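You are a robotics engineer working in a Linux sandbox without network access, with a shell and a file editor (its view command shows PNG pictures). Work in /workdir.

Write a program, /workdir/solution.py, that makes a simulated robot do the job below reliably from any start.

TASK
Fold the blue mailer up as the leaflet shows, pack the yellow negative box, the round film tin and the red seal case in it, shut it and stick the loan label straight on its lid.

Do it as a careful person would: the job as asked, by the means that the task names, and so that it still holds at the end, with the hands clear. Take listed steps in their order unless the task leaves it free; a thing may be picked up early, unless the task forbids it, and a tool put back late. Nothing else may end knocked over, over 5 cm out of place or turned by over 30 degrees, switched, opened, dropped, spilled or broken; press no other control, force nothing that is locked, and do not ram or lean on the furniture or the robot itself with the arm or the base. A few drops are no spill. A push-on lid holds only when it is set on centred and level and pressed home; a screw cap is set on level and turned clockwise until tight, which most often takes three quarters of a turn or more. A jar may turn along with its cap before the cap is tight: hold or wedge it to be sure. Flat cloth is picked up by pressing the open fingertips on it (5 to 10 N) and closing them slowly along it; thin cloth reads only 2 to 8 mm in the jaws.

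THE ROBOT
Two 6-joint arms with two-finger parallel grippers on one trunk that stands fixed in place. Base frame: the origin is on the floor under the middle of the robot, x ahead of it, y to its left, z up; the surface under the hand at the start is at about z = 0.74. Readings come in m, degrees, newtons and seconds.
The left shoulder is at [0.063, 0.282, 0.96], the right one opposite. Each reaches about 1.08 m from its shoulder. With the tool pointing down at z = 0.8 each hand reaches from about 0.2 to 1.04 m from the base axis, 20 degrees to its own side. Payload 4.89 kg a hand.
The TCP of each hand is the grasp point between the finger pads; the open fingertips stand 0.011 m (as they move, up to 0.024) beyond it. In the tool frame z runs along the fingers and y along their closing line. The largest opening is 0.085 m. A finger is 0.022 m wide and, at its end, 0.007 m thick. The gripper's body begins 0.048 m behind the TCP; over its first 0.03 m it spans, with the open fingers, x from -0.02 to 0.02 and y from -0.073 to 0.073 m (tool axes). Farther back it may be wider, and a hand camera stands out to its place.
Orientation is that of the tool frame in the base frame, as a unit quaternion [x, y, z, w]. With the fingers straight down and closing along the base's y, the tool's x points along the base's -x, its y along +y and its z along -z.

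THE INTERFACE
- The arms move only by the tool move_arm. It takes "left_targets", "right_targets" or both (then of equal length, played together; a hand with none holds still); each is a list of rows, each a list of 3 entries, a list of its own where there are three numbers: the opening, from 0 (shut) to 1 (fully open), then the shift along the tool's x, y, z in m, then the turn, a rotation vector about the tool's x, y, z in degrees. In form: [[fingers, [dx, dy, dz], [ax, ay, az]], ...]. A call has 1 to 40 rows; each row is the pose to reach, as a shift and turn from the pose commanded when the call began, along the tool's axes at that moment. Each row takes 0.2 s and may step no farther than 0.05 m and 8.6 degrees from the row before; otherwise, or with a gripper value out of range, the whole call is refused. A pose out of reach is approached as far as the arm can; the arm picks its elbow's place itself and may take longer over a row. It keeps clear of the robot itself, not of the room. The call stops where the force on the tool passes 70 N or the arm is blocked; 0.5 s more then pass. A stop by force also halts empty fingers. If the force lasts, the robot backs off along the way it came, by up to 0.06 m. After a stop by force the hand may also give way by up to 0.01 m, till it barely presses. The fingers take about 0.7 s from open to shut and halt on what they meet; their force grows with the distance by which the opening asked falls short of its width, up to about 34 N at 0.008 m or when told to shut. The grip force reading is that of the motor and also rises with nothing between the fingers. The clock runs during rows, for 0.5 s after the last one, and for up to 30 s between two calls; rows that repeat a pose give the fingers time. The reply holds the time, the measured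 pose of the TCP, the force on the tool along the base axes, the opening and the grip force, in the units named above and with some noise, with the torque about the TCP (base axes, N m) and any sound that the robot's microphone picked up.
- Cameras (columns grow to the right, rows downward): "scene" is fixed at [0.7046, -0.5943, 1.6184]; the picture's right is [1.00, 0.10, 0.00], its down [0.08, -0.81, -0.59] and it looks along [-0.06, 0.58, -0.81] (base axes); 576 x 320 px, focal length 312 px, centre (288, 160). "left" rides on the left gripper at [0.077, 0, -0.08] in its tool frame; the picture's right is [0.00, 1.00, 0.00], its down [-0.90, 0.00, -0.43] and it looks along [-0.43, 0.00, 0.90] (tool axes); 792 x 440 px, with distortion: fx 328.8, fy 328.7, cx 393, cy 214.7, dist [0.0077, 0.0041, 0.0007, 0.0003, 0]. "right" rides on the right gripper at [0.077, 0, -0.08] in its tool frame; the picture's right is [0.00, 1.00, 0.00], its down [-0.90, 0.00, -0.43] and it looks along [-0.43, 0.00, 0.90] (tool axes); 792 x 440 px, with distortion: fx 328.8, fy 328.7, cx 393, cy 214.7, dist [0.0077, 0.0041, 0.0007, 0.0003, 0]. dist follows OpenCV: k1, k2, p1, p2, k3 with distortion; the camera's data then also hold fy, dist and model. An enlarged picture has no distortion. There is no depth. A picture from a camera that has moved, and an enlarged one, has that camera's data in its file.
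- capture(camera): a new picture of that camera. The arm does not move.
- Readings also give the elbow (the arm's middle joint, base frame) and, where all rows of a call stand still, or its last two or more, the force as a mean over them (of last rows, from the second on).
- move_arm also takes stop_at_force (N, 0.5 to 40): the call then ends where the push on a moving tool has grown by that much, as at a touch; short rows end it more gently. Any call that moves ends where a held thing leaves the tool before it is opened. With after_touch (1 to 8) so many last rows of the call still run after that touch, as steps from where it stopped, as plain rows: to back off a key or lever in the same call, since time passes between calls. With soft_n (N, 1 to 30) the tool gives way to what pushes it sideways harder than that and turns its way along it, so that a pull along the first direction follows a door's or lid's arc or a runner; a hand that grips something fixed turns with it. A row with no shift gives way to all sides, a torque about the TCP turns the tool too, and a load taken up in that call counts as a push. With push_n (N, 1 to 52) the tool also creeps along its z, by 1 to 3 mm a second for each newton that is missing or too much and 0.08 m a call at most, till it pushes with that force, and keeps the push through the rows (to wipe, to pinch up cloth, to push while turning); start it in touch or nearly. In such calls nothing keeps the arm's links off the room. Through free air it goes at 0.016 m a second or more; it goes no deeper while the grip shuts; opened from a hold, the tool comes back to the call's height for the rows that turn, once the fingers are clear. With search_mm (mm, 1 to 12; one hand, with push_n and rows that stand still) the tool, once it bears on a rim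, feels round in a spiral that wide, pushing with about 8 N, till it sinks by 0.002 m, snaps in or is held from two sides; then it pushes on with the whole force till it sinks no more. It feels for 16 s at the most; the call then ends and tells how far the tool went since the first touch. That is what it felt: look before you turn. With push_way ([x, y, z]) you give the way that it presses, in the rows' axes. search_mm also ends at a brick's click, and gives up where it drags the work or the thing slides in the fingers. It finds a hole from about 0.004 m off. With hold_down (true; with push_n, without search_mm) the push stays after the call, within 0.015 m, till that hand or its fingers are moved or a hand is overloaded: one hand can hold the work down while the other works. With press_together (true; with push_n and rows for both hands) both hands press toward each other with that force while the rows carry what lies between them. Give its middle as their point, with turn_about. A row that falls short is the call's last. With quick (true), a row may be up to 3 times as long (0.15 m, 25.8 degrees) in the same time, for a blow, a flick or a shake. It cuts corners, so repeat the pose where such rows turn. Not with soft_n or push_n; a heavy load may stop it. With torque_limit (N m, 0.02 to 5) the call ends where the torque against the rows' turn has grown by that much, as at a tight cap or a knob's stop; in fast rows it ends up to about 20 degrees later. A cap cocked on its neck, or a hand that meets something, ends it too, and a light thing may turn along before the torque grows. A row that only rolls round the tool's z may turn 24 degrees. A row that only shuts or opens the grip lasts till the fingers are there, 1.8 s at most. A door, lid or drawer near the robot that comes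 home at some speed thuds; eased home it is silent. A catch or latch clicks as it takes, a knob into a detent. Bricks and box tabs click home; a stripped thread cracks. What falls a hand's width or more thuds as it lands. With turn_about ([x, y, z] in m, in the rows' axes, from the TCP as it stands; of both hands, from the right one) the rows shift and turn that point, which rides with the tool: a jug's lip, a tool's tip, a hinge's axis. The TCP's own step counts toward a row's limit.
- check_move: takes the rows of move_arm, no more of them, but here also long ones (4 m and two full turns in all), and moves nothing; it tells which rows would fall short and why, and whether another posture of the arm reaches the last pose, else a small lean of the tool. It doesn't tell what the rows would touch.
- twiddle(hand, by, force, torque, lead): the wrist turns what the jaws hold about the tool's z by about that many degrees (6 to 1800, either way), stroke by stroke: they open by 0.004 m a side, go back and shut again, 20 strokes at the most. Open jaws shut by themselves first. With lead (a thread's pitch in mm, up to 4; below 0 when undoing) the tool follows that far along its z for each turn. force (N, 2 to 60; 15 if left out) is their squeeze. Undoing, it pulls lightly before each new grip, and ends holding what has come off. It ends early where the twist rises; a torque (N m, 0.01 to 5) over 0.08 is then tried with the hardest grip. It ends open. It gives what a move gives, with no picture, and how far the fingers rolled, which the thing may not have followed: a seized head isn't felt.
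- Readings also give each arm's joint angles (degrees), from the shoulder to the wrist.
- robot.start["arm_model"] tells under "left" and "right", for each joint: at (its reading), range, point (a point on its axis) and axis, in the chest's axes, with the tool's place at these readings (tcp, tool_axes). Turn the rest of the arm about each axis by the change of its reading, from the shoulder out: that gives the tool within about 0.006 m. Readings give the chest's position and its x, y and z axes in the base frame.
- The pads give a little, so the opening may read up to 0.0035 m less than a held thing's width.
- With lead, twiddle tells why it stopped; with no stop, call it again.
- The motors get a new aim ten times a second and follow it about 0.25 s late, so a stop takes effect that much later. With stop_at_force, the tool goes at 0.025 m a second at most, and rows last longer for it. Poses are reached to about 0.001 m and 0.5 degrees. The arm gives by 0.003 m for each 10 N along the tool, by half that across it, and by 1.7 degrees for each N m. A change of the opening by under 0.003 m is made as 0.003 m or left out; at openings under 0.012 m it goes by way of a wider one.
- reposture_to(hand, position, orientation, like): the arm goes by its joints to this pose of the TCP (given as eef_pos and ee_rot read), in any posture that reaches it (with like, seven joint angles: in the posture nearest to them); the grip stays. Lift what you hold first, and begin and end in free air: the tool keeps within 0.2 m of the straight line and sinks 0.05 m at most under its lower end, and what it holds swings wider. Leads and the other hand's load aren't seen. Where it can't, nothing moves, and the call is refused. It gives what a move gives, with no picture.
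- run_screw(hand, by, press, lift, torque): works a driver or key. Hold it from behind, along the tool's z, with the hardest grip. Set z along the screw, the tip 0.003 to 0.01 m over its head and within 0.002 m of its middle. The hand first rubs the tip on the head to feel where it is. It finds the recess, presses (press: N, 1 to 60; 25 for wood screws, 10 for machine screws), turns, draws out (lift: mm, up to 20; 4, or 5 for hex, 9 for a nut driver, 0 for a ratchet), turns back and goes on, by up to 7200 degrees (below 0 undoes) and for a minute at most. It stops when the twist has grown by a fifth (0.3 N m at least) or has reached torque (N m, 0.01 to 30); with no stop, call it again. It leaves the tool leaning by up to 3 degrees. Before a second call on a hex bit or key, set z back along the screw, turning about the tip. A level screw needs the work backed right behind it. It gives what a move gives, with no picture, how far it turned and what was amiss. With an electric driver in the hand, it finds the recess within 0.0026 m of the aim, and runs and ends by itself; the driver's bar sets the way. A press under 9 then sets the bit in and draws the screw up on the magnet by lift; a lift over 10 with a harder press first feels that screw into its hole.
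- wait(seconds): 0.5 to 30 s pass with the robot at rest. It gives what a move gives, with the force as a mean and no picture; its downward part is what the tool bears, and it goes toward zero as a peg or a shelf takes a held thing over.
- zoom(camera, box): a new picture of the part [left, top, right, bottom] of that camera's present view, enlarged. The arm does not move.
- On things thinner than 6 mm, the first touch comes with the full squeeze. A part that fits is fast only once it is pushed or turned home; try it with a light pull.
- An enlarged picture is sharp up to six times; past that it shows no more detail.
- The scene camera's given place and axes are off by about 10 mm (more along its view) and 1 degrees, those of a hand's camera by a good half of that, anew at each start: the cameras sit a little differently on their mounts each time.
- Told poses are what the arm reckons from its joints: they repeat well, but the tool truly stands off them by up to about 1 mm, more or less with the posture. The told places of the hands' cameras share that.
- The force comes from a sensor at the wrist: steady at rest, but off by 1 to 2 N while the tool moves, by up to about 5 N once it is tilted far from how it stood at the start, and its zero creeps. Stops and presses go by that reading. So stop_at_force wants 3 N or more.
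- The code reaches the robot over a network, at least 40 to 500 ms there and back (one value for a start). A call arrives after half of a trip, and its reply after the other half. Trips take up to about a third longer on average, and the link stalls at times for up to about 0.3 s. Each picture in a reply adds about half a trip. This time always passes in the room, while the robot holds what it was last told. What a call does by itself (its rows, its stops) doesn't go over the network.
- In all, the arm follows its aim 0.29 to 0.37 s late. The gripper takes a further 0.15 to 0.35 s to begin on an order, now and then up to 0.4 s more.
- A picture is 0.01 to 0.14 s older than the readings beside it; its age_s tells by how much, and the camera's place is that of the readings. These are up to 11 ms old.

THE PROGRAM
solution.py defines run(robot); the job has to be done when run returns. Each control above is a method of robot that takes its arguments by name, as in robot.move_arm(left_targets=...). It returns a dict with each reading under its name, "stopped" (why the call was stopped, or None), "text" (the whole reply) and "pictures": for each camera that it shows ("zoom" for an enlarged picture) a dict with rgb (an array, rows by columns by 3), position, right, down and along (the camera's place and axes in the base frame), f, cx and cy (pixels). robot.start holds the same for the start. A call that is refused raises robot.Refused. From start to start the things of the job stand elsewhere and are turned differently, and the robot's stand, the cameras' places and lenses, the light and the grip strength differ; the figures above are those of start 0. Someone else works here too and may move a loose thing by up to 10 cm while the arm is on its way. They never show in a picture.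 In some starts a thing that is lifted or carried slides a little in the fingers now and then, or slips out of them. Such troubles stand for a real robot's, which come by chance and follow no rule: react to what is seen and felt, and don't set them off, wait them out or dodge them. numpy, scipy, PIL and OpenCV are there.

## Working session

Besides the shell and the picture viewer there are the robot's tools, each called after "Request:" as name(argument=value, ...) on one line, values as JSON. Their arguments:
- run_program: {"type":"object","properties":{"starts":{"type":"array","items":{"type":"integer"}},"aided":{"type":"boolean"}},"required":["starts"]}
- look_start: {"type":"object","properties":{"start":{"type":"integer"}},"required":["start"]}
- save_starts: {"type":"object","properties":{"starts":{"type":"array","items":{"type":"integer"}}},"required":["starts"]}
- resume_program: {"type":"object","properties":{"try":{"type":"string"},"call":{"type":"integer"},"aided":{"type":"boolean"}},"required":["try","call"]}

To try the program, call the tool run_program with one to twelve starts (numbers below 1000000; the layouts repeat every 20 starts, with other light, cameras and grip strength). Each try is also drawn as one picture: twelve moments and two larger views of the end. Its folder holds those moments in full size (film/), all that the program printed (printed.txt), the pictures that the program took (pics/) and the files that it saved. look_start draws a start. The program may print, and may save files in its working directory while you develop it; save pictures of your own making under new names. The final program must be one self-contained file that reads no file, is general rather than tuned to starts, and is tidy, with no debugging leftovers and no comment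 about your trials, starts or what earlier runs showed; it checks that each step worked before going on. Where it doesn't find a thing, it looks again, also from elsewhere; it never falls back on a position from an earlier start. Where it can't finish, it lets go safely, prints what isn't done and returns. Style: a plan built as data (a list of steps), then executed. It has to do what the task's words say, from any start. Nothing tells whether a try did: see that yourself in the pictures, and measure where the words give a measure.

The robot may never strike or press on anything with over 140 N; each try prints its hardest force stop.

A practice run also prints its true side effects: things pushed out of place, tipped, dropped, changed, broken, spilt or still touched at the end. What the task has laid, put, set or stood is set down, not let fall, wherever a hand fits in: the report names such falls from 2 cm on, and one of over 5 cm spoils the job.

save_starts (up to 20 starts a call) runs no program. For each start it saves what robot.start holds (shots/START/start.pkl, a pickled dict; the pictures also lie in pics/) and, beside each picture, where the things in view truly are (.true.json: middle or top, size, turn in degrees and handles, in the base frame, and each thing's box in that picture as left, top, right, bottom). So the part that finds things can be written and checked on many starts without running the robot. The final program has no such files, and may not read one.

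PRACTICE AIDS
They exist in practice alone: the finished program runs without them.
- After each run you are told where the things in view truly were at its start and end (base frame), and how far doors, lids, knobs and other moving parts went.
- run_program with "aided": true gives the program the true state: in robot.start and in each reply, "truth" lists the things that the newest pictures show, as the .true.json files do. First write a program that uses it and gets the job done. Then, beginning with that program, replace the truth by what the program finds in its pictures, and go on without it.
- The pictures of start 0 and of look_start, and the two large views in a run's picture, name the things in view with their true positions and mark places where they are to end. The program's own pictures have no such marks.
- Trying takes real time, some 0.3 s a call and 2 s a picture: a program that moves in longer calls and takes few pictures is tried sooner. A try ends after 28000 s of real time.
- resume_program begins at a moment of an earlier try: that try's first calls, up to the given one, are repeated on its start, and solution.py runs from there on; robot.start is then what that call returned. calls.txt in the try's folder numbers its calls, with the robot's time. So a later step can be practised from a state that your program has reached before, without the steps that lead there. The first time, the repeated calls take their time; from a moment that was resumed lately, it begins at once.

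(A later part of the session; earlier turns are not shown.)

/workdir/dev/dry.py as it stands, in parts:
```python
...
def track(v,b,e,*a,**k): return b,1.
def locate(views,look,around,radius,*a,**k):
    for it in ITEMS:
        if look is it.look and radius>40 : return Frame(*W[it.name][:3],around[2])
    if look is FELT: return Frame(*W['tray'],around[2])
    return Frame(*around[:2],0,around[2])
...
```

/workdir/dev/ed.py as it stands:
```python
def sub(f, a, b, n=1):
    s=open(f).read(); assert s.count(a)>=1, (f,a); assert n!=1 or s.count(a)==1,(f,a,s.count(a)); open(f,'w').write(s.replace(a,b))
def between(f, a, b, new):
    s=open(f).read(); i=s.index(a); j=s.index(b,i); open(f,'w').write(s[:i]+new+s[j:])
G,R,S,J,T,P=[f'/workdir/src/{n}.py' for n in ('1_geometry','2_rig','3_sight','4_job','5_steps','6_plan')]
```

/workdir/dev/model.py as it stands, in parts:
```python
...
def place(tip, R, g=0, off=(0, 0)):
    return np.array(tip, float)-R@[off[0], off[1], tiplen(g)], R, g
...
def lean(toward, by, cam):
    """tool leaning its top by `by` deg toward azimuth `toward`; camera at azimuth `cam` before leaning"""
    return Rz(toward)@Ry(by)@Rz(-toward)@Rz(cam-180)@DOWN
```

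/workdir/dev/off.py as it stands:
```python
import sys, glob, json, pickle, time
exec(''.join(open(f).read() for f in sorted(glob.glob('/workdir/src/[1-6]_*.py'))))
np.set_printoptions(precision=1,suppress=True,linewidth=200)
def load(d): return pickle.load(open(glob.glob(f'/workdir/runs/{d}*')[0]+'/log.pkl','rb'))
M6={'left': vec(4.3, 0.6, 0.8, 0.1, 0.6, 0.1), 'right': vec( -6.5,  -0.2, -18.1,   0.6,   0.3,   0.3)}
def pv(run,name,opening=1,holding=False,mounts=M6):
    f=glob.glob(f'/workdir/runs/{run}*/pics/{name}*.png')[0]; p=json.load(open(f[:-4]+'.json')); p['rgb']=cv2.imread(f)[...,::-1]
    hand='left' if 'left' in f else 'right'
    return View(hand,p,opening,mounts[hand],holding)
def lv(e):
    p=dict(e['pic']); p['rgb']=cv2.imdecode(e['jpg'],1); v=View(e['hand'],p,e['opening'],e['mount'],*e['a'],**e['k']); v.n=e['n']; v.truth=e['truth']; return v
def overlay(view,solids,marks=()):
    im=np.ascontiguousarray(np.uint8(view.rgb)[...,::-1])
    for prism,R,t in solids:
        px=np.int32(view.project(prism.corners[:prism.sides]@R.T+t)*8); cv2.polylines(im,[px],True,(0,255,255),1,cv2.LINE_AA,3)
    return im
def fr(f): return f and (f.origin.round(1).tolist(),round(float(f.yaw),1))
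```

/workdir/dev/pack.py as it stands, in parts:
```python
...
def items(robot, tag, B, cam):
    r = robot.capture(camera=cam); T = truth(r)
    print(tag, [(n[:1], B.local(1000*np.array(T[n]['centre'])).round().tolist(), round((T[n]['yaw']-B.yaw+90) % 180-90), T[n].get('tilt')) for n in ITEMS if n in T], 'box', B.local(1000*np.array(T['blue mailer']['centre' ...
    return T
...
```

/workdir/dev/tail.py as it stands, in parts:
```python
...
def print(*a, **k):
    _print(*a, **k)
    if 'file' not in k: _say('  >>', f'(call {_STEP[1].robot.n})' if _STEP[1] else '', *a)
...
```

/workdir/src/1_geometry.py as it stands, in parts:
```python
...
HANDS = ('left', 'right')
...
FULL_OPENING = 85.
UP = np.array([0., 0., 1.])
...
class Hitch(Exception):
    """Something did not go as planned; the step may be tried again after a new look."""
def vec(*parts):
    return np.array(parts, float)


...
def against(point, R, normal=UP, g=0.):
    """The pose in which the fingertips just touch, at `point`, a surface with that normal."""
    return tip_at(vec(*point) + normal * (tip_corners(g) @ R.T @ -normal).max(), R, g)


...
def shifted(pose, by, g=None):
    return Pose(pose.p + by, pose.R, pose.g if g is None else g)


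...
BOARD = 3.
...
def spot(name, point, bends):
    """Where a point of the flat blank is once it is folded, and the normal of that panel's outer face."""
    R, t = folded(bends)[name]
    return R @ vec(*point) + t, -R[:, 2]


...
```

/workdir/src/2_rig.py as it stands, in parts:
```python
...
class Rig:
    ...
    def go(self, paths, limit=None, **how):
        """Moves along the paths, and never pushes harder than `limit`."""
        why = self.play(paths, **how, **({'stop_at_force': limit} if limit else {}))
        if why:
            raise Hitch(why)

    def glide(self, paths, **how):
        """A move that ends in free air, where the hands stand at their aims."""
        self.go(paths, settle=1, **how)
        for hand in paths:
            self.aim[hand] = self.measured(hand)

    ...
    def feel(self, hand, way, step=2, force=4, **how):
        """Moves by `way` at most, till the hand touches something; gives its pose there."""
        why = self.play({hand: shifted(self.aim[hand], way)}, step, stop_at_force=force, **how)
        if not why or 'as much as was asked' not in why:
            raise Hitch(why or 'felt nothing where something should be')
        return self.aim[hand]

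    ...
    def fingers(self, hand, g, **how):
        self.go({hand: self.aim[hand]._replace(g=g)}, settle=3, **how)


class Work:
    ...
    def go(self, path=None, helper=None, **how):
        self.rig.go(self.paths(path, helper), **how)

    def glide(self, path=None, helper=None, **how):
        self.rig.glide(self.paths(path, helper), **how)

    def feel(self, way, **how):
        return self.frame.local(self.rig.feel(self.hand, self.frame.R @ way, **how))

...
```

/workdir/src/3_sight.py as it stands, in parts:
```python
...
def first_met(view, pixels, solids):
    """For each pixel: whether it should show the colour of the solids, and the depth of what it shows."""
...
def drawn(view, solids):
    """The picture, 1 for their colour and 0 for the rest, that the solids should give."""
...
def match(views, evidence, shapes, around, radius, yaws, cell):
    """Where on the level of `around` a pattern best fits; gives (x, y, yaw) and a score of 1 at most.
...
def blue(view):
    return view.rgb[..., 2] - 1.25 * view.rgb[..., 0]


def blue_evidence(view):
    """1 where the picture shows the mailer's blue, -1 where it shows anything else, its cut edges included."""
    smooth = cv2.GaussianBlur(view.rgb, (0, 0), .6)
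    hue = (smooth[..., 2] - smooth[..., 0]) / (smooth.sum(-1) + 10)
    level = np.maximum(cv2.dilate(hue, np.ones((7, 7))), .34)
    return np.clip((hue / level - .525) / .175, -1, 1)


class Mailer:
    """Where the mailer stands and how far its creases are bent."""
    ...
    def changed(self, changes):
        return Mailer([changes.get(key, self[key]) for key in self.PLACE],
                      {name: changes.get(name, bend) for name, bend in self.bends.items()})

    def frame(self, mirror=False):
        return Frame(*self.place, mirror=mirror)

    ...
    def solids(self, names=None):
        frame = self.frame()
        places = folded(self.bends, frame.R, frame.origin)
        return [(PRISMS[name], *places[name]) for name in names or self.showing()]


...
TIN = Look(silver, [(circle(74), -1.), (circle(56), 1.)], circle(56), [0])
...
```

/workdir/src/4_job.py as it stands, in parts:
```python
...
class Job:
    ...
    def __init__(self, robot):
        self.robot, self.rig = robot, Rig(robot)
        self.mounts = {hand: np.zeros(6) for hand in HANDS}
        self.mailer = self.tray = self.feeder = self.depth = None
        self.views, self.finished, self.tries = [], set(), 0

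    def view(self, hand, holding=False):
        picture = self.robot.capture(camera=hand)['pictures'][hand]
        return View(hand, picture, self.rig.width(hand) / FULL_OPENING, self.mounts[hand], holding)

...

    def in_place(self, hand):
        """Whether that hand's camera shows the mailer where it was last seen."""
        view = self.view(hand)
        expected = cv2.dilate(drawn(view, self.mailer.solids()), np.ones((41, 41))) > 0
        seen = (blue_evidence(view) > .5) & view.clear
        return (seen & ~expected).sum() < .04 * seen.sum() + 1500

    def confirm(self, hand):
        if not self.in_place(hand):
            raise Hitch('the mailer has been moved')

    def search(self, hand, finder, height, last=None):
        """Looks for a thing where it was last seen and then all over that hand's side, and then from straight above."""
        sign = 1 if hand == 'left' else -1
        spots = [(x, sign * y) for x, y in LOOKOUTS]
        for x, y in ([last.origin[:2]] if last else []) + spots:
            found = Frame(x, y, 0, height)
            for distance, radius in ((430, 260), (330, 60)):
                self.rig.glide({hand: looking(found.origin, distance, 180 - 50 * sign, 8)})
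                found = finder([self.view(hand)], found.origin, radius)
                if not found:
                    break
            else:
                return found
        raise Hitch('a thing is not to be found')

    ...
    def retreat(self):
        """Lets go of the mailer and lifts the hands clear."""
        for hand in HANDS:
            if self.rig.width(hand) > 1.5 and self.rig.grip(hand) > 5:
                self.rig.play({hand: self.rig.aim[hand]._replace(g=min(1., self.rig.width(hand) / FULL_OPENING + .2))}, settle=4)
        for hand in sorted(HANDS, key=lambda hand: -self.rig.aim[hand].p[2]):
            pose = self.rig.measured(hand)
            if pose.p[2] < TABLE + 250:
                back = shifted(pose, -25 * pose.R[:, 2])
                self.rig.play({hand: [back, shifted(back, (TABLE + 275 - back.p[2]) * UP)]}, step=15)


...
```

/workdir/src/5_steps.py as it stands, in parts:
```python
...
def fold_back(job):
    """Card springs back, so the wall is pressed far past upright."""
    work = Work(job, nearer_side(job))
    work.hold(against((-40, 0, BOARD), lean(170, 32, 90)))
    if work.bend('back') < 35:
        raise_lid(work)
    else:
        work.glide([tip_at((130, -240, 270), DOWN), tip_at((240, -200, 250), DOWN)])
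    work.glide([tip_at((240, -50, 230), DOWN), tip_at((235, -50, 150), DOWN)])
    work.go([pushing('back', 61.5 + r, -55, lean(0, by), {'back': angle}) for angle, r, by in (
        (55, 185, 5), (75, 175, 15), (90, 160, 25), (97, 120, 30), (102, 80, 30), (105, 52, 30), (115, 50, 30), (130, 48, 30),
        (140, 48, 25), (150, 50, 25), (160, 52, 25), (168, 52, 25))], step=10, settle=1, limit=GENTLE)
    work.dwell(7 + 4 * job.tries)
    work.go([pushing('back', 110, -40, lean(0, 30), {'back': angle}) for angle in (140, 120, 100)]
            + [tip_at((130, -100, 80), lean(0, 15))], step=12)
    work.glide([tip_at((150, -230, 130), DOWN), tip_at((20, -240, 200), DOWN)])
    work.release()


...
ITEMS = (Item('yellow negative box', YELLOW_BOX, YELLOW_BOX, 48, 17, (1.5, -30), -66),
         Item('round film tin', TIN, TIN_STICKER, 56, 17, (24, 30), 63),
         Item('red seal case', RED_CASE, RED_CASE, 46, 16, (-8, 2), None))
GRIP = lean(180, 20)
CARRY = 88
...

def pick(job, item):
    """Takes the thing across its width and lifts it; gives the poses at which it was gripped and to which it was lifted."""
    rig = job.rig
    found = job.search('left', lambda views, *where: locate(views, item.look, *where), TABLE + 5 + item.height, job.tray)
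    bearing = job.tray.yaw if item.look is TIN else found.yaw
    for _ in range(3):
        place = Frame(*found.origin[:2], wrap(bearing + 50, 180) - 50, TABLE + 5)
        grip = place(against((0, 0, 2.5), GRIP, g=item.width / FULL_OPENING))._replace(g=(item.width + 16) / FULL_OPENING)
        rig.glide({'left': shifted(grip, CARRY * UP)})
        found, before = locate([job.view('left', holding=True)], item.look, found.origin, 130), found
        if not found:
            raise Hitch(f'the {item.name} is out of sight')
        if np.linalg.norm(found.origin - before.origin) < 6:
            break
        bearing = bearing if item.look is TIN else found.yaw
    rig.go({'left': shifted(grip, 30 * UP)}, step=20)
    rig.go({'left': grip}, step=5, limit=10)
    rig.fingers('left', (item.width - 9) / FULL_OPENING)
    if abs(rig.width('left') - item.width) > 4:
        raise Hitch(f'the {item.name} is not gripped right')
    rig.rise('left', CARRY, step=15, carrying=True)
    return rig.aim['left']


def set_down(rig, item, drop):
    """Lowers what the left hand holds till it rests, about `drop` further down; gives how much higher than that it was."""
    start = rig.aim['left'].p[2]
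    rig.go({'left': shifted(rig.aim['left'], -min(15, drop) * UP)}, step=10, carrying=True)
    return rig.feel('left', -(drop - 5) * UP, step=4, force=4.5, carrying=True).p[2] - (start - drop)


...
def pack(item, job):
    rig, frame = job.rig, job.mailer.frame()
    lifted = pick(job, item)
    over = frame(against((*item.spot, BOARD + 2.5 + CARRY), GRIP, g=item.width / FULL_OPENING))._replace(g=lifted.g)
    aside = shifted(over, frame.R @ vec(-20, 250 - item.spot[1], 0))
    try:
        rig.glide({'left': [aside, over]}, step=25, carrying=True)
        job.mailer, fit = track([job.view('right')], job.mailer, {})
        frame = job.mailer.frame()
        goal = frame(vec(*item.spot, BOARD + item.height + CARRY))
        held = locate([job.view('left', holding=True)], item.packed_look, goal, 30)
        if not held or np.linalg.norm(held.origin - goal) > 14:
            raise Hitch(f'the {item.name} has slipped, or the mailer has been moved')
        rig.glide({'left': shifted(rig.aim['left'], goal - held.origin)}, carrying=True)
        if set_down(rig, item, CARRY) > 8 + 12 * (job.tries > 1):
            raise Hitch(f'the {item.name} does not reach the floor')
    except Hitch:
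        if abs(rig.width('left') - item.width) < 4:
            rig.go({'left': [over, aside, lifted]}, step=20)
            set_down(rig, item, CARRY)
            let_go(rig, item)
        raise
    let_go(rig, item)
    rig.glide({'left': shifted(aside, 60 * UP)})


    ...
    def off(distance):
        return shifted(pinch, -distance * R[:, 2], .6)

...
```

View /tmp/o.png

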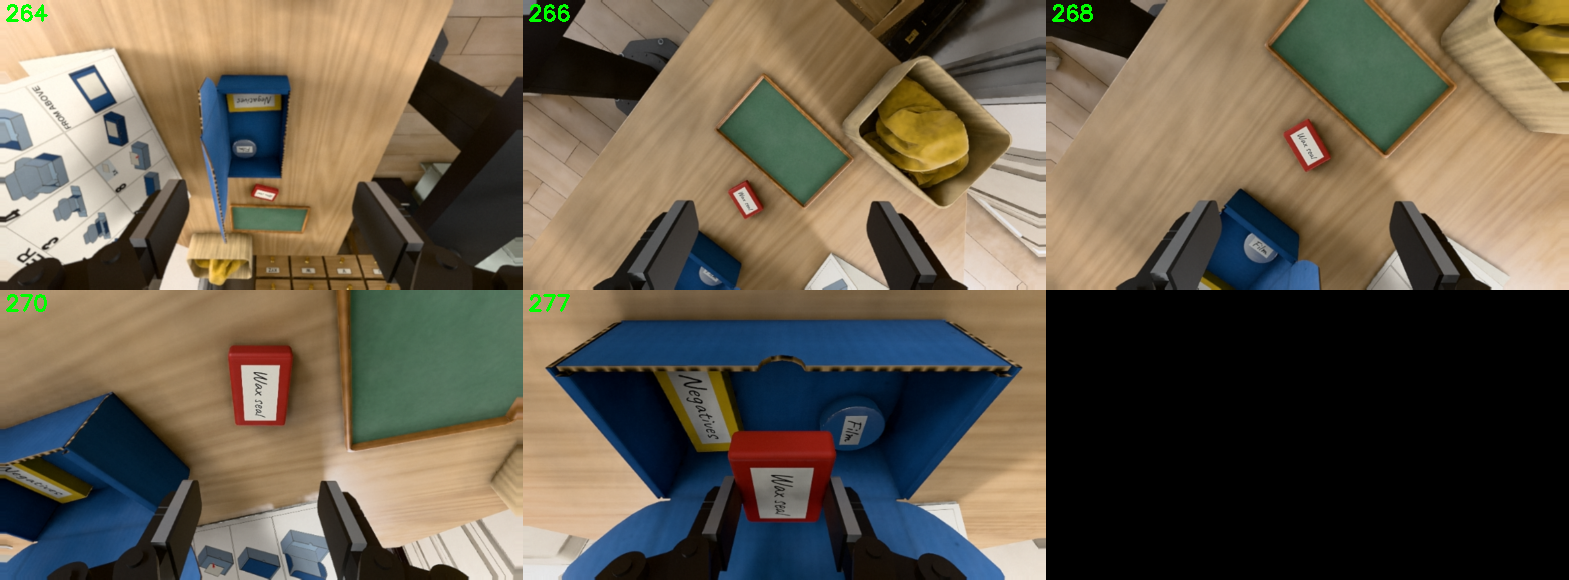

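```bash
cd /workdir; cat > /tmp/a.py <<'E'
exec(open('/workdir/dev/off.py').read())
for run in ('053_start315','053_start302'):
  L=load(run)
  for e in L:
    if e['kind']=='view' and e['k'].get('holding') :
        v=lv(e); m=Mailer(*e['state']['mailer']); T={t['name']:t for t in e['truth'] or []}
        for it in ITEMS:
            r=T.get(it.name)
            if r and r['centre'][2]>.8:
                goal=m.frame()(vec(*it.spot,BOARD+it.height+CARRY))
                def evidence(view): return np.tanh(it.packed_look.colour(view) / (.02 * view.rgb.sum(-1) + 2))
                sc=match([v],evidence,it.packed_look.shapes,goal,30,it.packed_look.yaws,2)
                h=locate([v],it.packed_look,goal,30)
                print(run,e['n'],it.name,'goal',goal,'true',np.array(r['centre'])*1000+[0,0,it.height/2],'held',fr(h),round(sc[1],2))
E
python3 /tmp/a.py
```

```text
053_start315 202 yellow negative box goal [ 667.9 -125.   848. ] true [ 667.  -126.   847.5] held ([668.2, -126.8, 848.0], -1.2) 0.66
053_start315 232 round film tin goal [691.7 -70.4 848. ] true [691.  -71.  849.5] held ([696.3, -71.0, 848.0], 2.5) 0.74
053_start315 277 red seal case goal [659.  -97.8 847. ] true [658. -99. 841.] held None 0.42
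053_start315 299 red seal case goal [659.1 -97.9 847. ] true [659. -98. 843.] held ([651.0, -99.3, 847.0], -0.1) 0.51
053_start302 239 yellow negative box goal [ 534.8 -141.4  848. ] true [ 534.  -142.   847.5] held ([534.6, -140.6, 848.0], -2.8) 0.7
053_start302 269 round film tin goal [559.6 -87.4 848. ] true [560.  -88.  847.5] held ([561.6, -86.8, 848.0], -2.3) 0.45
053_start302 299 red seal case goal [ 526.6 -113.7  847. ] true [ 526. -115.  847.] held ([528.2, -114.1, 847.0], -2.3) 0.7
```

```bash
cd /workdir; cat > /tmp/e.py <<'E'
exec(open('/workdir/dev/ed.py').read())
sub(T,"lean(170, 32, 90)","lean(140, 39, 90)")
between(J,"    def in_place(self, hand):","    def search(self, hand",'''    def in_place(self, hand):
        """Whether that hand's camera shows the mailer where it was last seen."""
        view = self.view(hand)
        seen = ((blue_evidence(view) > .5) & view.clear)[::8, ::8]
        _, depth = first_met(view, 8. * np.argwhere(np.ones_like(seen))[:, ::-1], self.mailer.solids())
        expected = cv2.dilate(np.uint8(depth < np.inf).reshape(seen.shape), np.ones((5, 5))) > 0
        return (seen & ~expected).sum() < .04 * seen.sum() + 25

    def confirm(self, hand):
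        """A glance just before a hand comes down. The full look that follows a doubt settles it."""
        self.doubted = not self.doubted and not self.in_place(hand)
        if self.doubted:
            raise Hitch('the mailer has been moved')

''')
sub(J,"self.views, self.finished, self.tries = [], set(), 0","self.views, self.finished, self.tries, self.doubted = [], set(), 0, False")
sub(J,"for hand in sorted(HANDS, key=lambda hand: -self.rig.aim[hand].p[2]):","for hand in sorted(HANDS, key=lambda hand: -self.rig.aim[hand].p[2]) * 2:")
sub(T,'''        grip = place(against((0, 0, 2.5), GRIP, g=item.width / FULL_OPENING))._replace(g=(item.width + 16) / FULL_OPENING)
''','''        grip = place(gripping(item, 0, 0, 0))._replace(g=wide)
''')
sub(T,'''    bearing = job.tray.yaw if item.look is TIN else found.yaw
''','''    bearing, wide = job.tray.yaw if item.look is TIN else found.yaw, (item.width + 16) / FULL_OPENING
''')
sub(T,'''    rig.go({'left': shifted(grip, 30 * UP)}, step=20)
    rig.go({'left': grip}, step=5, limit=10)
    rig.fingers('left', (item.width - 9) / FULL_OPENING)
''','''    rig.go({'left': shifted(grip, 28 * UP)}, step=20)
    level = rig.feel('left', -46 * UP, step=3).p[2] - place(against((0, 0, 0), GRIP, g=wide)).p[2]
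    if level > 7:
        raise Hitch(f'something is in the way beside the {item.name}')
    rig.go({'left': shifted(grip, level * UP)}, settle=1)
    rig.fingers('left', (item.width - 9) / FULL_OPENING)
''')
sub(T,'''def pick(job, item):
    """Takes the thing across its width and lifts it; gives the poses at which it was gripped and to which it was lifted."""
''','''def gripping(item, x, y, z):
    """The pose in which the fingers hold the thing as it rests at that point."""
    return against((x, y, z + 2.5), GRIP, g=item.width / FULL_OPENING)


def pick(job, item):
    """Takes the thing across its width and lifts it; gives the pose to which it was lifted."""
''')
between(T,"    over = frame(against((*item.spot, BOARD + 2.5 + CARRY)","        if set_down(rig, item, CARRY) > 8",'''    over = frame(gripping(item, *item.spot, BOARD + CARRY))._replace(g=lifted.g)
    aside = shifted(over, frame.R @ vec(-20, 250 - item.spot[1], 0))
    top = vec(*item.spot, BOARD + item.height + CARRY)
    try:
        rig.glide({'left': [aside, over]}, step=25, carrying=True)
        job.mailer, _ = track([job.view('right')], job.mailer, {})
        held = locate([job.view('left', holding=True)], item.packed_look, frame(top), 30)
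        slipped = held and np.linalg.norm(held.origin - frame(top)) > 6
        shift = job.mailer.frame()(top) - (held.origin if slipped else frame(top))
        if np.linalg.norm(shift) > 25:
            raise Hitch(f'the {item.name} has slipped, or the mailer has been moved')
        rig.glide({'left': shifted(rig.aim['left'], shift)}, carrying=True)
''')
E
python3 /tmp/e.py; sed -n '/^def gripping/,/^def slide/p' src/5_steps.py; cat > /tmp/a.py <<'E'
exec(open('/workdir/dev/off.py').read())
for run in ('053_start301','053_start315','053_start302','053_start316'):
  L=load(run); prev=None; out=[]
  tr={n for e in L if e['kind']=='track' for n in e['ns']}
  for e in L:
    if e['kind']=='play': prev=e
    if e['kind']=='view' and e['n'] not in tr and e['n']>17 and not e['k'] and prev['measured'][e['hand']][0][2]<960 and prev['step'] not in (8,10,12,17):
        v=lv(e); m=Mailer(*e['state']['mailer']); r=[]
        seen = ((blue_evidence(v) > .5) & v.clear)[::8, ::8]
        for d in ((0,0),(20,0),(-20,0),(0,40),(0,-40)):
            mm=Mailer(m.place+(*d,0),m.bends)
            _, depth = first_met(v, 8. * np.argwhere(np.ones_like(seen))[:, ::-1], mm.solids())
            ex = cv2.dilate(np.uint8(depth < np.inf).reshape(seen.shape), np.ones((5, 5))) > 0
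            r.append((seen & ~ex).sum()/(.04*seen.sum()+25))
        out.append('%d:%s'%(prev['step'],np.round(r,1)))
  print(run,' '.join(out))
E
python3 /tmp/a.py; (python3 dev/dry.py 16 1 > /tmp/d1.txt &  python3 dev/dry.py 19 3 > /tmp/d2.txt; wait); cat /tmp/d1.txt /tmp/d2.txt
```

```text
def gripping(item, x, y, z):
    """The pose in which the fingers hold the thing as it rests at that point."""
    return against((x, y, z + 2.5), GRIP, g=item.width / FULL_OPENING)


def pick(job, item):
    """Takes the thing across its width and lifts it; gives the pose to which it was lifted."""
    rig = job.rig
    found = job.search('left', lambda views, *where: locate(views, item.look, *where), TABLE + 5 + item.height, job.tray)
    bearing, wide = job.tray.yaw if item.look is TIN else found.yaw, (item.width + 16) / FULL_OPENING
    for _ in range(3):
        place = Frame(*found.origin[:2], wrap(bearing + 50, 180) - 50, TABLE + 5)
        grip = place(gripping(item, 0, 0, 0))._replace(g=wide)
        rig.glide({'left': shifted(grip, CARRY * UP)})
        found, before = locate([job.view('left', holding=True)], item.look, found.origin, 130), found
        if not found:
            raise Hitch(f'the {item.name} is out of sight')
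        if np.linalg.norm(found.origin - before.origin) < 6:
            break
        bearing = bearing if item.look is TIN else found.yaw
    rig.go({'left': shifted(grip, 28 * UP)}, step=20)
    level = rig.feel('left', -46 * UP, step=3).p[2] - place(against((0, 0, 0), GRIP, g=wide)).p[2]
    if level > 7:
        raise Hitch(f'something is in the way beside the {item.name}')
    rig.go({'left': shifted(grip, level * UP)}, settle=1)
    rig.fingers('left', (item.width - 9) / FULL_OPENING)
    if abs(rig.width('left') - item.width) > 4:
        raise Hitch(f'the {item.name} is not gripped right')
    rig.rise('left', CARRY, step=15, carrying=True)
    return rig.aim['left']


def set_down(rig, item, drop):
    """Lowers what the left hand holds till it rests, about `drop` further down; gives how much higher than that it was."""
    start = rig.aim['left'].p[2]
    rig.go({'left': shifted(rig.aim['left'], -min(15, drop) * UP)}, step=10, carrying=True)
    return rig.feel('left', -(drop - 5) * UP, step=4, force=4.5, carrying=True).p[2] - (start - drop)


def let_go(rig, item):
    rig.go({'left': shifted(rig.aim['left'], .5 * UP, (item.width + 7) / FULL_OPENING)}, settle=3)
    rig.rise('left', CARRY, step=15)


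def pack(item, job):
    rig, frame = job.rig, job.mailer.frame()
    lifted = pick(job, item)
    over = frame(gripping(item, *item.spot, BOARD + CARRY))._replace(g=lifted.g)
    aside = shifted(over, frame.R @ vec(-20, 250 - item.spot[1], 0))
    top = vec(*item.spot, BOARD + item.height + CARRY)
    try:
        rig.glide({'left': [aside, over]}, step=25, carrying=True)
        job.mailer, _ = track([job.view('right')], job.mailer, {})
        held = locate([job.view('left', holding=True)], item.packed_look, frame(top), 30)
        slipped = held and np.linalg.norm(held.origin - frame(top)) > 6
        shift = job.mailer.frame()(top) - (held.origin if slipped else frame(top))
        if np.linalg.norm(shift) > 25:
            raise Hitch(f'the {item.name} has slipped, or the mailer has been moved')
        rig.glide({'left': shifted(rig.aim['left'], shift)}, carrying=True)
        if set_down(rig, item, CARRY) > 8 + 12 * (job.tries > 1):
            raise Hitch(f'the {item.name} does not reach the floor')
    except Hitch:
        if abs(rig.width('left') - item.width) < 4:
            rig.go({'left': [over, aside, lifted]}, step=20)
            set_down(rig, item, CARRY)
            let_go(rig, item)
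        raise
    let_go(rig, item)
    rig.glide({'left': shifted(aside, 60 * UP)})


def slide(item, job):
053_start301 1:[0.  0.6 0.2 0.3 4.5] 1:[0.4 1.1 0.4 0.4 0.4] 2:[0.  0.  0.1 0.1 1. ] 3:[0.  0.7 0.4 0.6 3.6] 4:[0.  1.1 0.6 0.9 0. ] 5:[0.  1.  0.6 1.1 0. ] 6:[0.  0.8 0.8 0.  3.4] 6:[3.2 4.  4.  3.6 3.2] 6:[3.2 4.1 4.1 3.6 3.2] 6:[3.1 3.9 4.  3.5 3.1] 6:[3.2 4.1 4.2 3.6 3.2]
053_start315 1:[0.3 1.5 0.3 0.3 0.7] 2:[0.  0.  0.  0.1 0.9] 3:[0.  0.9 0.7 0.  2.9] 4:[0.  0.8 0.3 2.3 0. ] 5:[0.  0.9 0.6 0.  2. ] 6:[0.  1.1 0.9 0.  4. ] 6:[0.  0.8 0.4 2.8 0. ] 7:[0.  0.9 0.2 0.  5.8] 15:[0.6 0.9 0.9 0.6 1.8] 16:[0.5 0.9 0.8 0.5 2. ]
053_start302 1:[0.  0.2 0.6 0.  3.3] 1:[0.2 1.3 0.2 0.2 0.4] 1:[0.2 1.4 0.2 0.2 0.4] 2:[0.  0.1 0.  0.2 1.1] 3:[0.  0.7 1.  0.  4.4] 3:[0.  0.8 0.4 0.8 3.1] 4:[0.  0.7 0.4 2.  0. ] 5:[0.  1.  0.4 0.  1.9] 6:[0.  0.9 0.5 0.  1.5] 6:[0.  0.8 0.4 3.1 0. ] 7:[0.  0.7 0.2 0.  5.3] 15:[0.  0.2 0.2 0.  1.2] 16:[0.1 0.3 0.3 0.1 1.2]
053_start316 1:[0.  0.6 0.3 0.  4.8] 1:[0.2 1.4 0.2 0.2 0.4] 1:[0.2 1.4 0.2 0.2 0.4] 1:[0.2 1.4 0.2 0.2 0.4] 1:[0.2 1.4 0.2 0.2 0.4]
16 time 893 1:[ 649. -130.    0.]
   2 pry:963  arms 19; 2 pry:964  arms 19; 2 pry:965  arms 21; 2 pry:968  arms 27; 2 pry:970  arms 27; 2 fold_front:1050  arms 33; 2 fold_front:1053  arms 34; 5 square_walls:1112  arms 24
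1 time 914 1:[625.  60.   0.] 6:[625.  35.   0.]
   2 pry:963  arms 19; 2 pry:964  arms 19; 2 pry:965  arms 21; 2 pry:968  arms 27; 2 pry:970  arms 27; 2 fold_front:1050  arms 33; 2 fold_front:1053  arms 34; 5 square_walls:1112  arms 24
19 time 924 1:[649. 100.   4.] 6:[657.  80. -12.] 7:[641. 145.   0.]
   2 pry:963  arms 19; 2 pry:964  arms 19; 2 pry:965  arms 21; 2 pry:968  arms 27; 2 pry:970  arms 27; 2 fold_front:1050  arms 33; 2 fold_front:1053  arms 34; 5 square_walls:1112  arms 24; 16 shut_lid:1355 r spare 7
3 time 914 1:[513.  45.   8.] 7:[577. 100.   0.]
   2 pry:963  arms 19; 2 pry:964  arms 19; 2 pry:965  arms 21; 2 pry:968  arms 27; 2 pry:970  arms 27; 2 fold_front:1050  arms 33; 2 fold_front:1053  arms 34; 5 square_walls:1112  arms 24; 17 peel:1399 r jump -31; 17 peel:1399 r joint3 4; 17 peel:1400 r joint3 4
```

```bash
cd /workdir; sed -n '/^\[5\]/,$p' runs/053_start301/log.txt | cut -c1-250; cat > /tmp/a.py <<'E'
exec(open('/workdir/dev/off.py').read())
L=load('053_start301')
for e in L:
    if e['kind']=='view' and e['n']==144: print({k:round(v) for k,v in e['state']['mailer'][1].items()})
    if e['kind']=='track' and e['ns'][0] in (129,130,131,140,141,142): print(e['ns'],{k:round(v) for k,v in e['true'].items()})
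ims=[]
for e in L:
    if e['kind']=='view' and 125<e['n']<144: print(e['n']); 
V=[e for e in L if e['kind']=='view']
k=[i for i,e in enumerate(V) if e['n']==144][0]
m=Mailer(*V[k]['state']['mailer'])
cv2.imwrite('/tmp/o.png',np.hstack([overlay(lv(e),m.solids()) for e in V[k-2:k]]))
E
python3 /tmp/a.py
```

```text
[5] call 112 t=312 stand the front and back walls upright
  track [130, 131] fit 0.78 3.7s x=643 y=62 yaw=9 front=87 back=90 lid=122(1!)
[6] call 131 t=367 roll the left wall in
  track [141, 142] fit 0.76 3.4s x=628 y=36 yaw=1 lid=125(1!)
  >> (call 144) Hitch in "roll the left wall in": the mailer has been moved
  track [147, 148] fit 0.77 6.6s x=628 y=36 yaw=1 lid=125(1!) Ltop=7(0!) Linner=-7
  >> (call 150) Hitch in "roll the left wall in": the mailer has been moved
  track [153, 154] fit 0.77 5.9s x=628 y=36 yaw=1 lid=125(1!) Ltop=-11(0!) Linner=12
  >> (call 156) Hitch in "roll the left wall in": the mailer has been moved
  track [159, 160] fit 0.79 5.1s x=628 y=36 yaw=1 lid=125(1!) Ltop=-24(0!) Linner=26
  >> (call 162) Hitch in "roll the left wall in": the mailer has been moved
  track [165, 166] fit 0.76 4.8s x=628 y=36 yaw=1 lid=125(1!) Ltop=-5(0!) Linner=6
  >> (call 166) Not done: roll the left wall in; roll the right wall in; pack the yellow negative box; slide the yellow negative box to its end; pack the round film tin; slide the round film tin to its end; pack the red seal case; fold the right wing
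end call 166 t=438 cpu=53
[130, 131] {'flap': 24, 'Rwing': 0, 'Lwing': 0, 'lid': 1, 'Lfront ear': 90, 'Rfront ear': 91, 'Lback ear': 87, 'Rback ear': 87, 'Ltop': 0, 'Rtop': 0, 'x': 644, 'y': 62, 'yaw': 10}
[141, 142] {'flap': 24, 'Rwing': 0, 'Lwing': 0, 'lid': 1, 'Rback ear': 87, 'Rfront ear': 91, 'Lfront ear': 90, 'Lback ear': 87, 'Router': 0, 'Rtop': 0, 'x': 628, 'y': 37, 'yaw': 1}
{'front': 87, 'back': 89, 'lid': 125, 'flap': 26, 'Lfront ear': 90, 'Lback ear': 87, 'Louter': 1, 'Ltop': -1, 'Linner': 0, 'Lwing': 0, 'Rfront ear': 92, 'Rback ear': 88, 'Router': 1, 'Rtop': -1, 'Rinner': 0, 'Rwing': -1}
130
131
133
141
142
```

View /tmp/o.png

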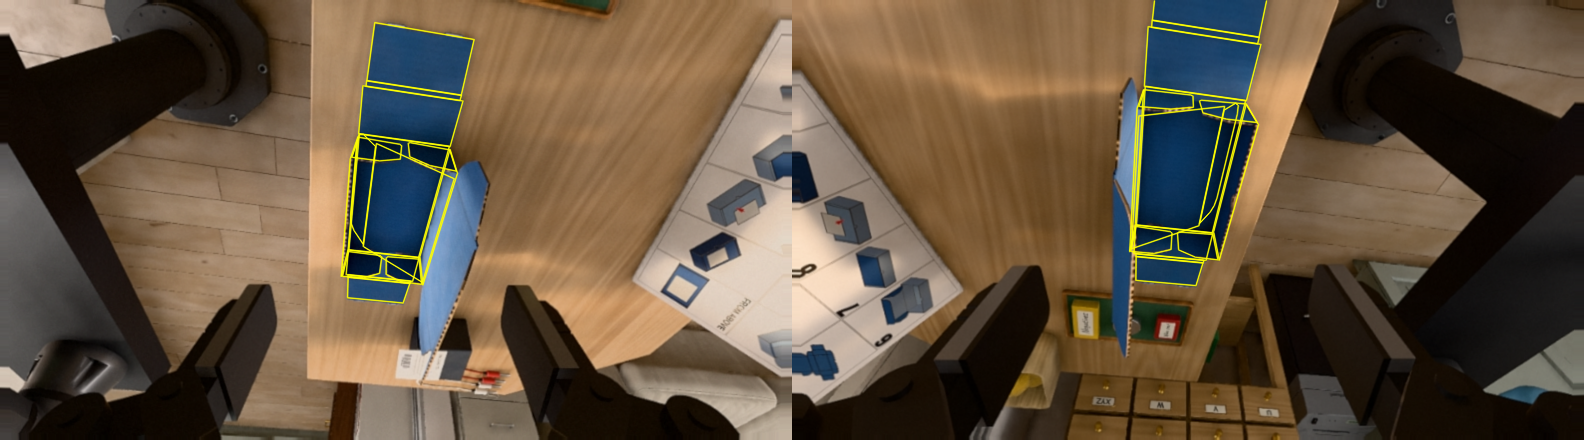

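```bash
cd /workdir; cat dev/t_track.py; ls runs/*/log.pkl | wc -l; ls -d runs/04[3-9]* runs/05*; cat > /tmp/a.py <<'E'
exec(open('/workdir/dev/off.py').read())
L=load('053_start301')
V={e['n']:e for e in L if e['kind']=='view'}
ims=[]
for n in (130,131):
    v=lv(V[n]); ev=blue_evidence(v)
    s=cv2.GaussianBlur(v.rgb,(0,0),.6); hue=(s[...,2]-s[...,0])/(s.sum(-1)+10)
    ims.append(np.vstack([np.uint8(v.rgb)[...,::-1],cv2.applyColorMap(np.uint8(np.clip(hue*400+100,0,255)),cv2.COLORMAP_JET),cv2.cvtColor(np.uint8(ev*127+128),cv2.COLOR_GRAY2BGR)]))
    if n==130:
        for p in ((455,220),(440,290),(400,200),(420,60),(560,100),(735,200)): print(p,v.rgb[p[1],p[0]],round(float(hue[p[1],p[0]]),2))
cv2.imwrite('/tmp/o.png',cv2.resize(np.hstack(ims),None,fx=.8,fy=.8))
E
python3 /tmp/a.py
```

```text
"""re-runs the tracker over logged runs, chained"""
exec(open('/workdir/dev/off.py').read())
for r in sys.argv[1:]:
    L=load(r); print('==',r)
    V={e['n']:e for e in L if e['kind']=='view'}; m=None
    for t in L:
        if t['kind']!='track': continue
        m=m or Mailer(*t['before']); t0=time.process_time()
        m,fit=track([lv(V[n]) for n in t['ns']],m,t['expected'])
        print(t['ns'],f"fit {fit:.2f} (was {t['fit']:.2f}) {time.process_time()-t0:.1f}s",{k:(round(m[k]),round(v)) for k,v in t['true'].items() if (k in m.bends or k in m.PLACE) and (k in m.showing() or k in m.PLACE) and abs(m[k]-v)>(2 if k in m.PLACE else 3.5)},[round(m[k]) for k in('front','back','lid')])
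20
runs/043_start6
runs/044_start6
runs/045_start6
runs/046_start12
runs/046_start14
runs/046_start15
runs/047_start12
runs/047_start15
runs/047_start6
runs/048_start100
runs/048_start103
runs/048_start109
runs/048_start114
runs/049_start205
runs/049_start208
runs/049_start212
runs/049_start217
runs/051_start303
runs/051_start315
runs/052_start302
runs/052_start310
runs/053_start301
runs/053_start302
runs/053_start315
runs/053_start316
(455, 220) [136.9 174.  218. ] 0.15
(440, 290) [164.2 123.3  82.4] -0.21
(400, 200) [ 15.  60. 105.] 0.47
(420, 60) [ 34.4  75.5 113.8] 0.34
(560, 100) [154.9 118.5  79.9] -0.21
(735, 200) [81.8 82.1 86. ] 0.02
```

View /tmp/o.png

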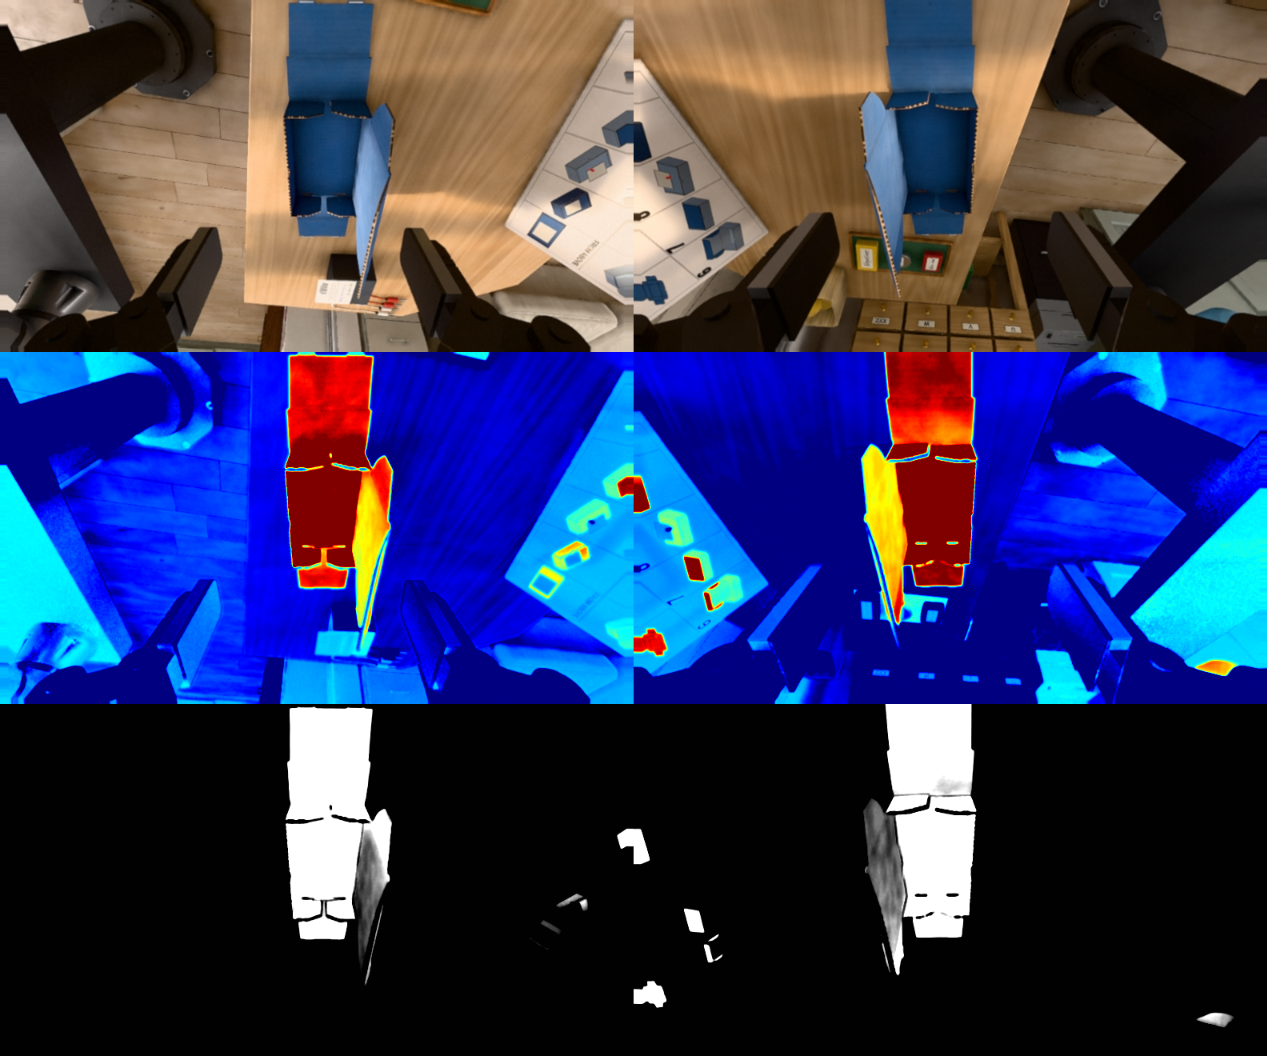

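```bash
cd /workdir; cat > /tmp/a.py <<'E'
exec(open('/workdir/dev/off.py').read())
for f in sorted(glob.glob('runs/*/log.pkl')):
    r=f.split('/')[1]
    if r<'046': continue
    L=load(r); V={e['n']:e for e in L if e['kind']=='view'}; A=[];B=[];C=[]
    for t in L:
        if t['kind']!='track' or t['fit']<.7: continue
        m=Mailer(*t['got']); m=m.changed({k:v for k,v in t['true'].items() if k in ('lid','flap')})
        if t['true'].get('lid',0)>80 : continue
        for n in t['ns']:
            v=lv(V[n]); d=drawn(v,m.solids()); s=cv2.GaussianBlur(v.rgb,(0,0),.6)
            h=(s[...,2]-s[...,0])/(s.sum(-1)+10); h2=(s[...,2]-s[...,0])/(np.minimum(s.sum(-1),260)+10); bl=blue(v)
            ins=(cv2.erode(d,np.ones((7,7)))>0)&v.clear; ring=(cv2.dilate(d,np.ones((61,61)))>0)&~(cv2.dilate(d,np.ones((11,11)))>0)&v.clear
            if ins.sum()<500: continue
            A.append([np.percentile(q[ins],8) for q in (h,h2,bl)]+[np.percentile(h2[ins],50)]); B.append([np.percentile(q[ring],97) for q in (h,h2,bl)])
    if A: print(r,len(A),'inside p8 min',np.round(np.min(A,0),2).tolist(),'ring p97 max',np.round(np.max(B,0),2).tolist())
E
python3 /tmp/a.py | sed 's/0000[0-9]*//g; s/9999[0-9]*//g'
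```

```text
048_start100 26 inside p8 min [0.25, 0.28, 34.0, 0.31] ring p97 max [0.05, 0.05, -0.23]
048_start103 18 inside p8 min [0.25, 0.34, 47.0, 0.37] ring p97 max [0.18, 0.18, 13.21]
048_start109 54 inside p8 min [0.23, 0.25, 26.1, 0.28] ring p97 max [-0.02, -0.05, -21.20]
048_start114 26 inside p8 min [0.28, 0.28, 38.0, 0.31] ring p97 max [0.02, 0.02, -9.02]
049_start205 6 inside p8 min [0.21, 0.25, 51.22, 0.27] ring p97 max [-0.00, -0.02, -18.7]
049_start208 30 inside p8 min [0.20, 0.27, 37.75, 0.3] ring p97 max [-0.0, -0.0, -14.6]
049_start212 41 inside p8 min [-0.34, -0.37, -105.5, 0.3] ring p97 max [0.00, 0.00, -1.47]
049_start217 41 inside p8 min [-0.34, -0.40, -127.5, 0.31] ring p97 max [-0.00, -0.00, -5.9]
051_start303 15 inside p8 min [-0.01, -0.02, -41.75, 0.27] ring p97 max [-0.05, -0.10, -21.46]
051_start315 12 inside p8 min [0.28, 0.28, 60.9, 0.31] ring p97 max [0.00, 0.00, -10.31]
052_start302 15 inside p8 min [-0.00, -0.01, -32.5, 0.31] ring p97 max [-0.05, -0.09, -26.7]
052_start310 9 inside p8 min [0.02, 0.05, -26.25, 0.36] ring p97 max [-0.00, -0.00, -13.56]
053_start301 24 inside p8 min [0.15, 0.23, 35.5, 0.28] ring p97 max [-0.01, -0.01, -6.90]
053_start302 45 inside p8 min [-0.43, -0.43, -87.5, 0.31] ring p97 max [-0.03, -0.05, -12.76]
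053_start315 44 inside p8 min [-0.38, -0.38, -81.0, 0.31] ring p97 max [0.03, 0.03, -7.11]
053_start316 12 inside p8 min [0.23, 0.25, 53.95, 0.28] ring p97 max [-0.1, -0.1, -28.18]
```

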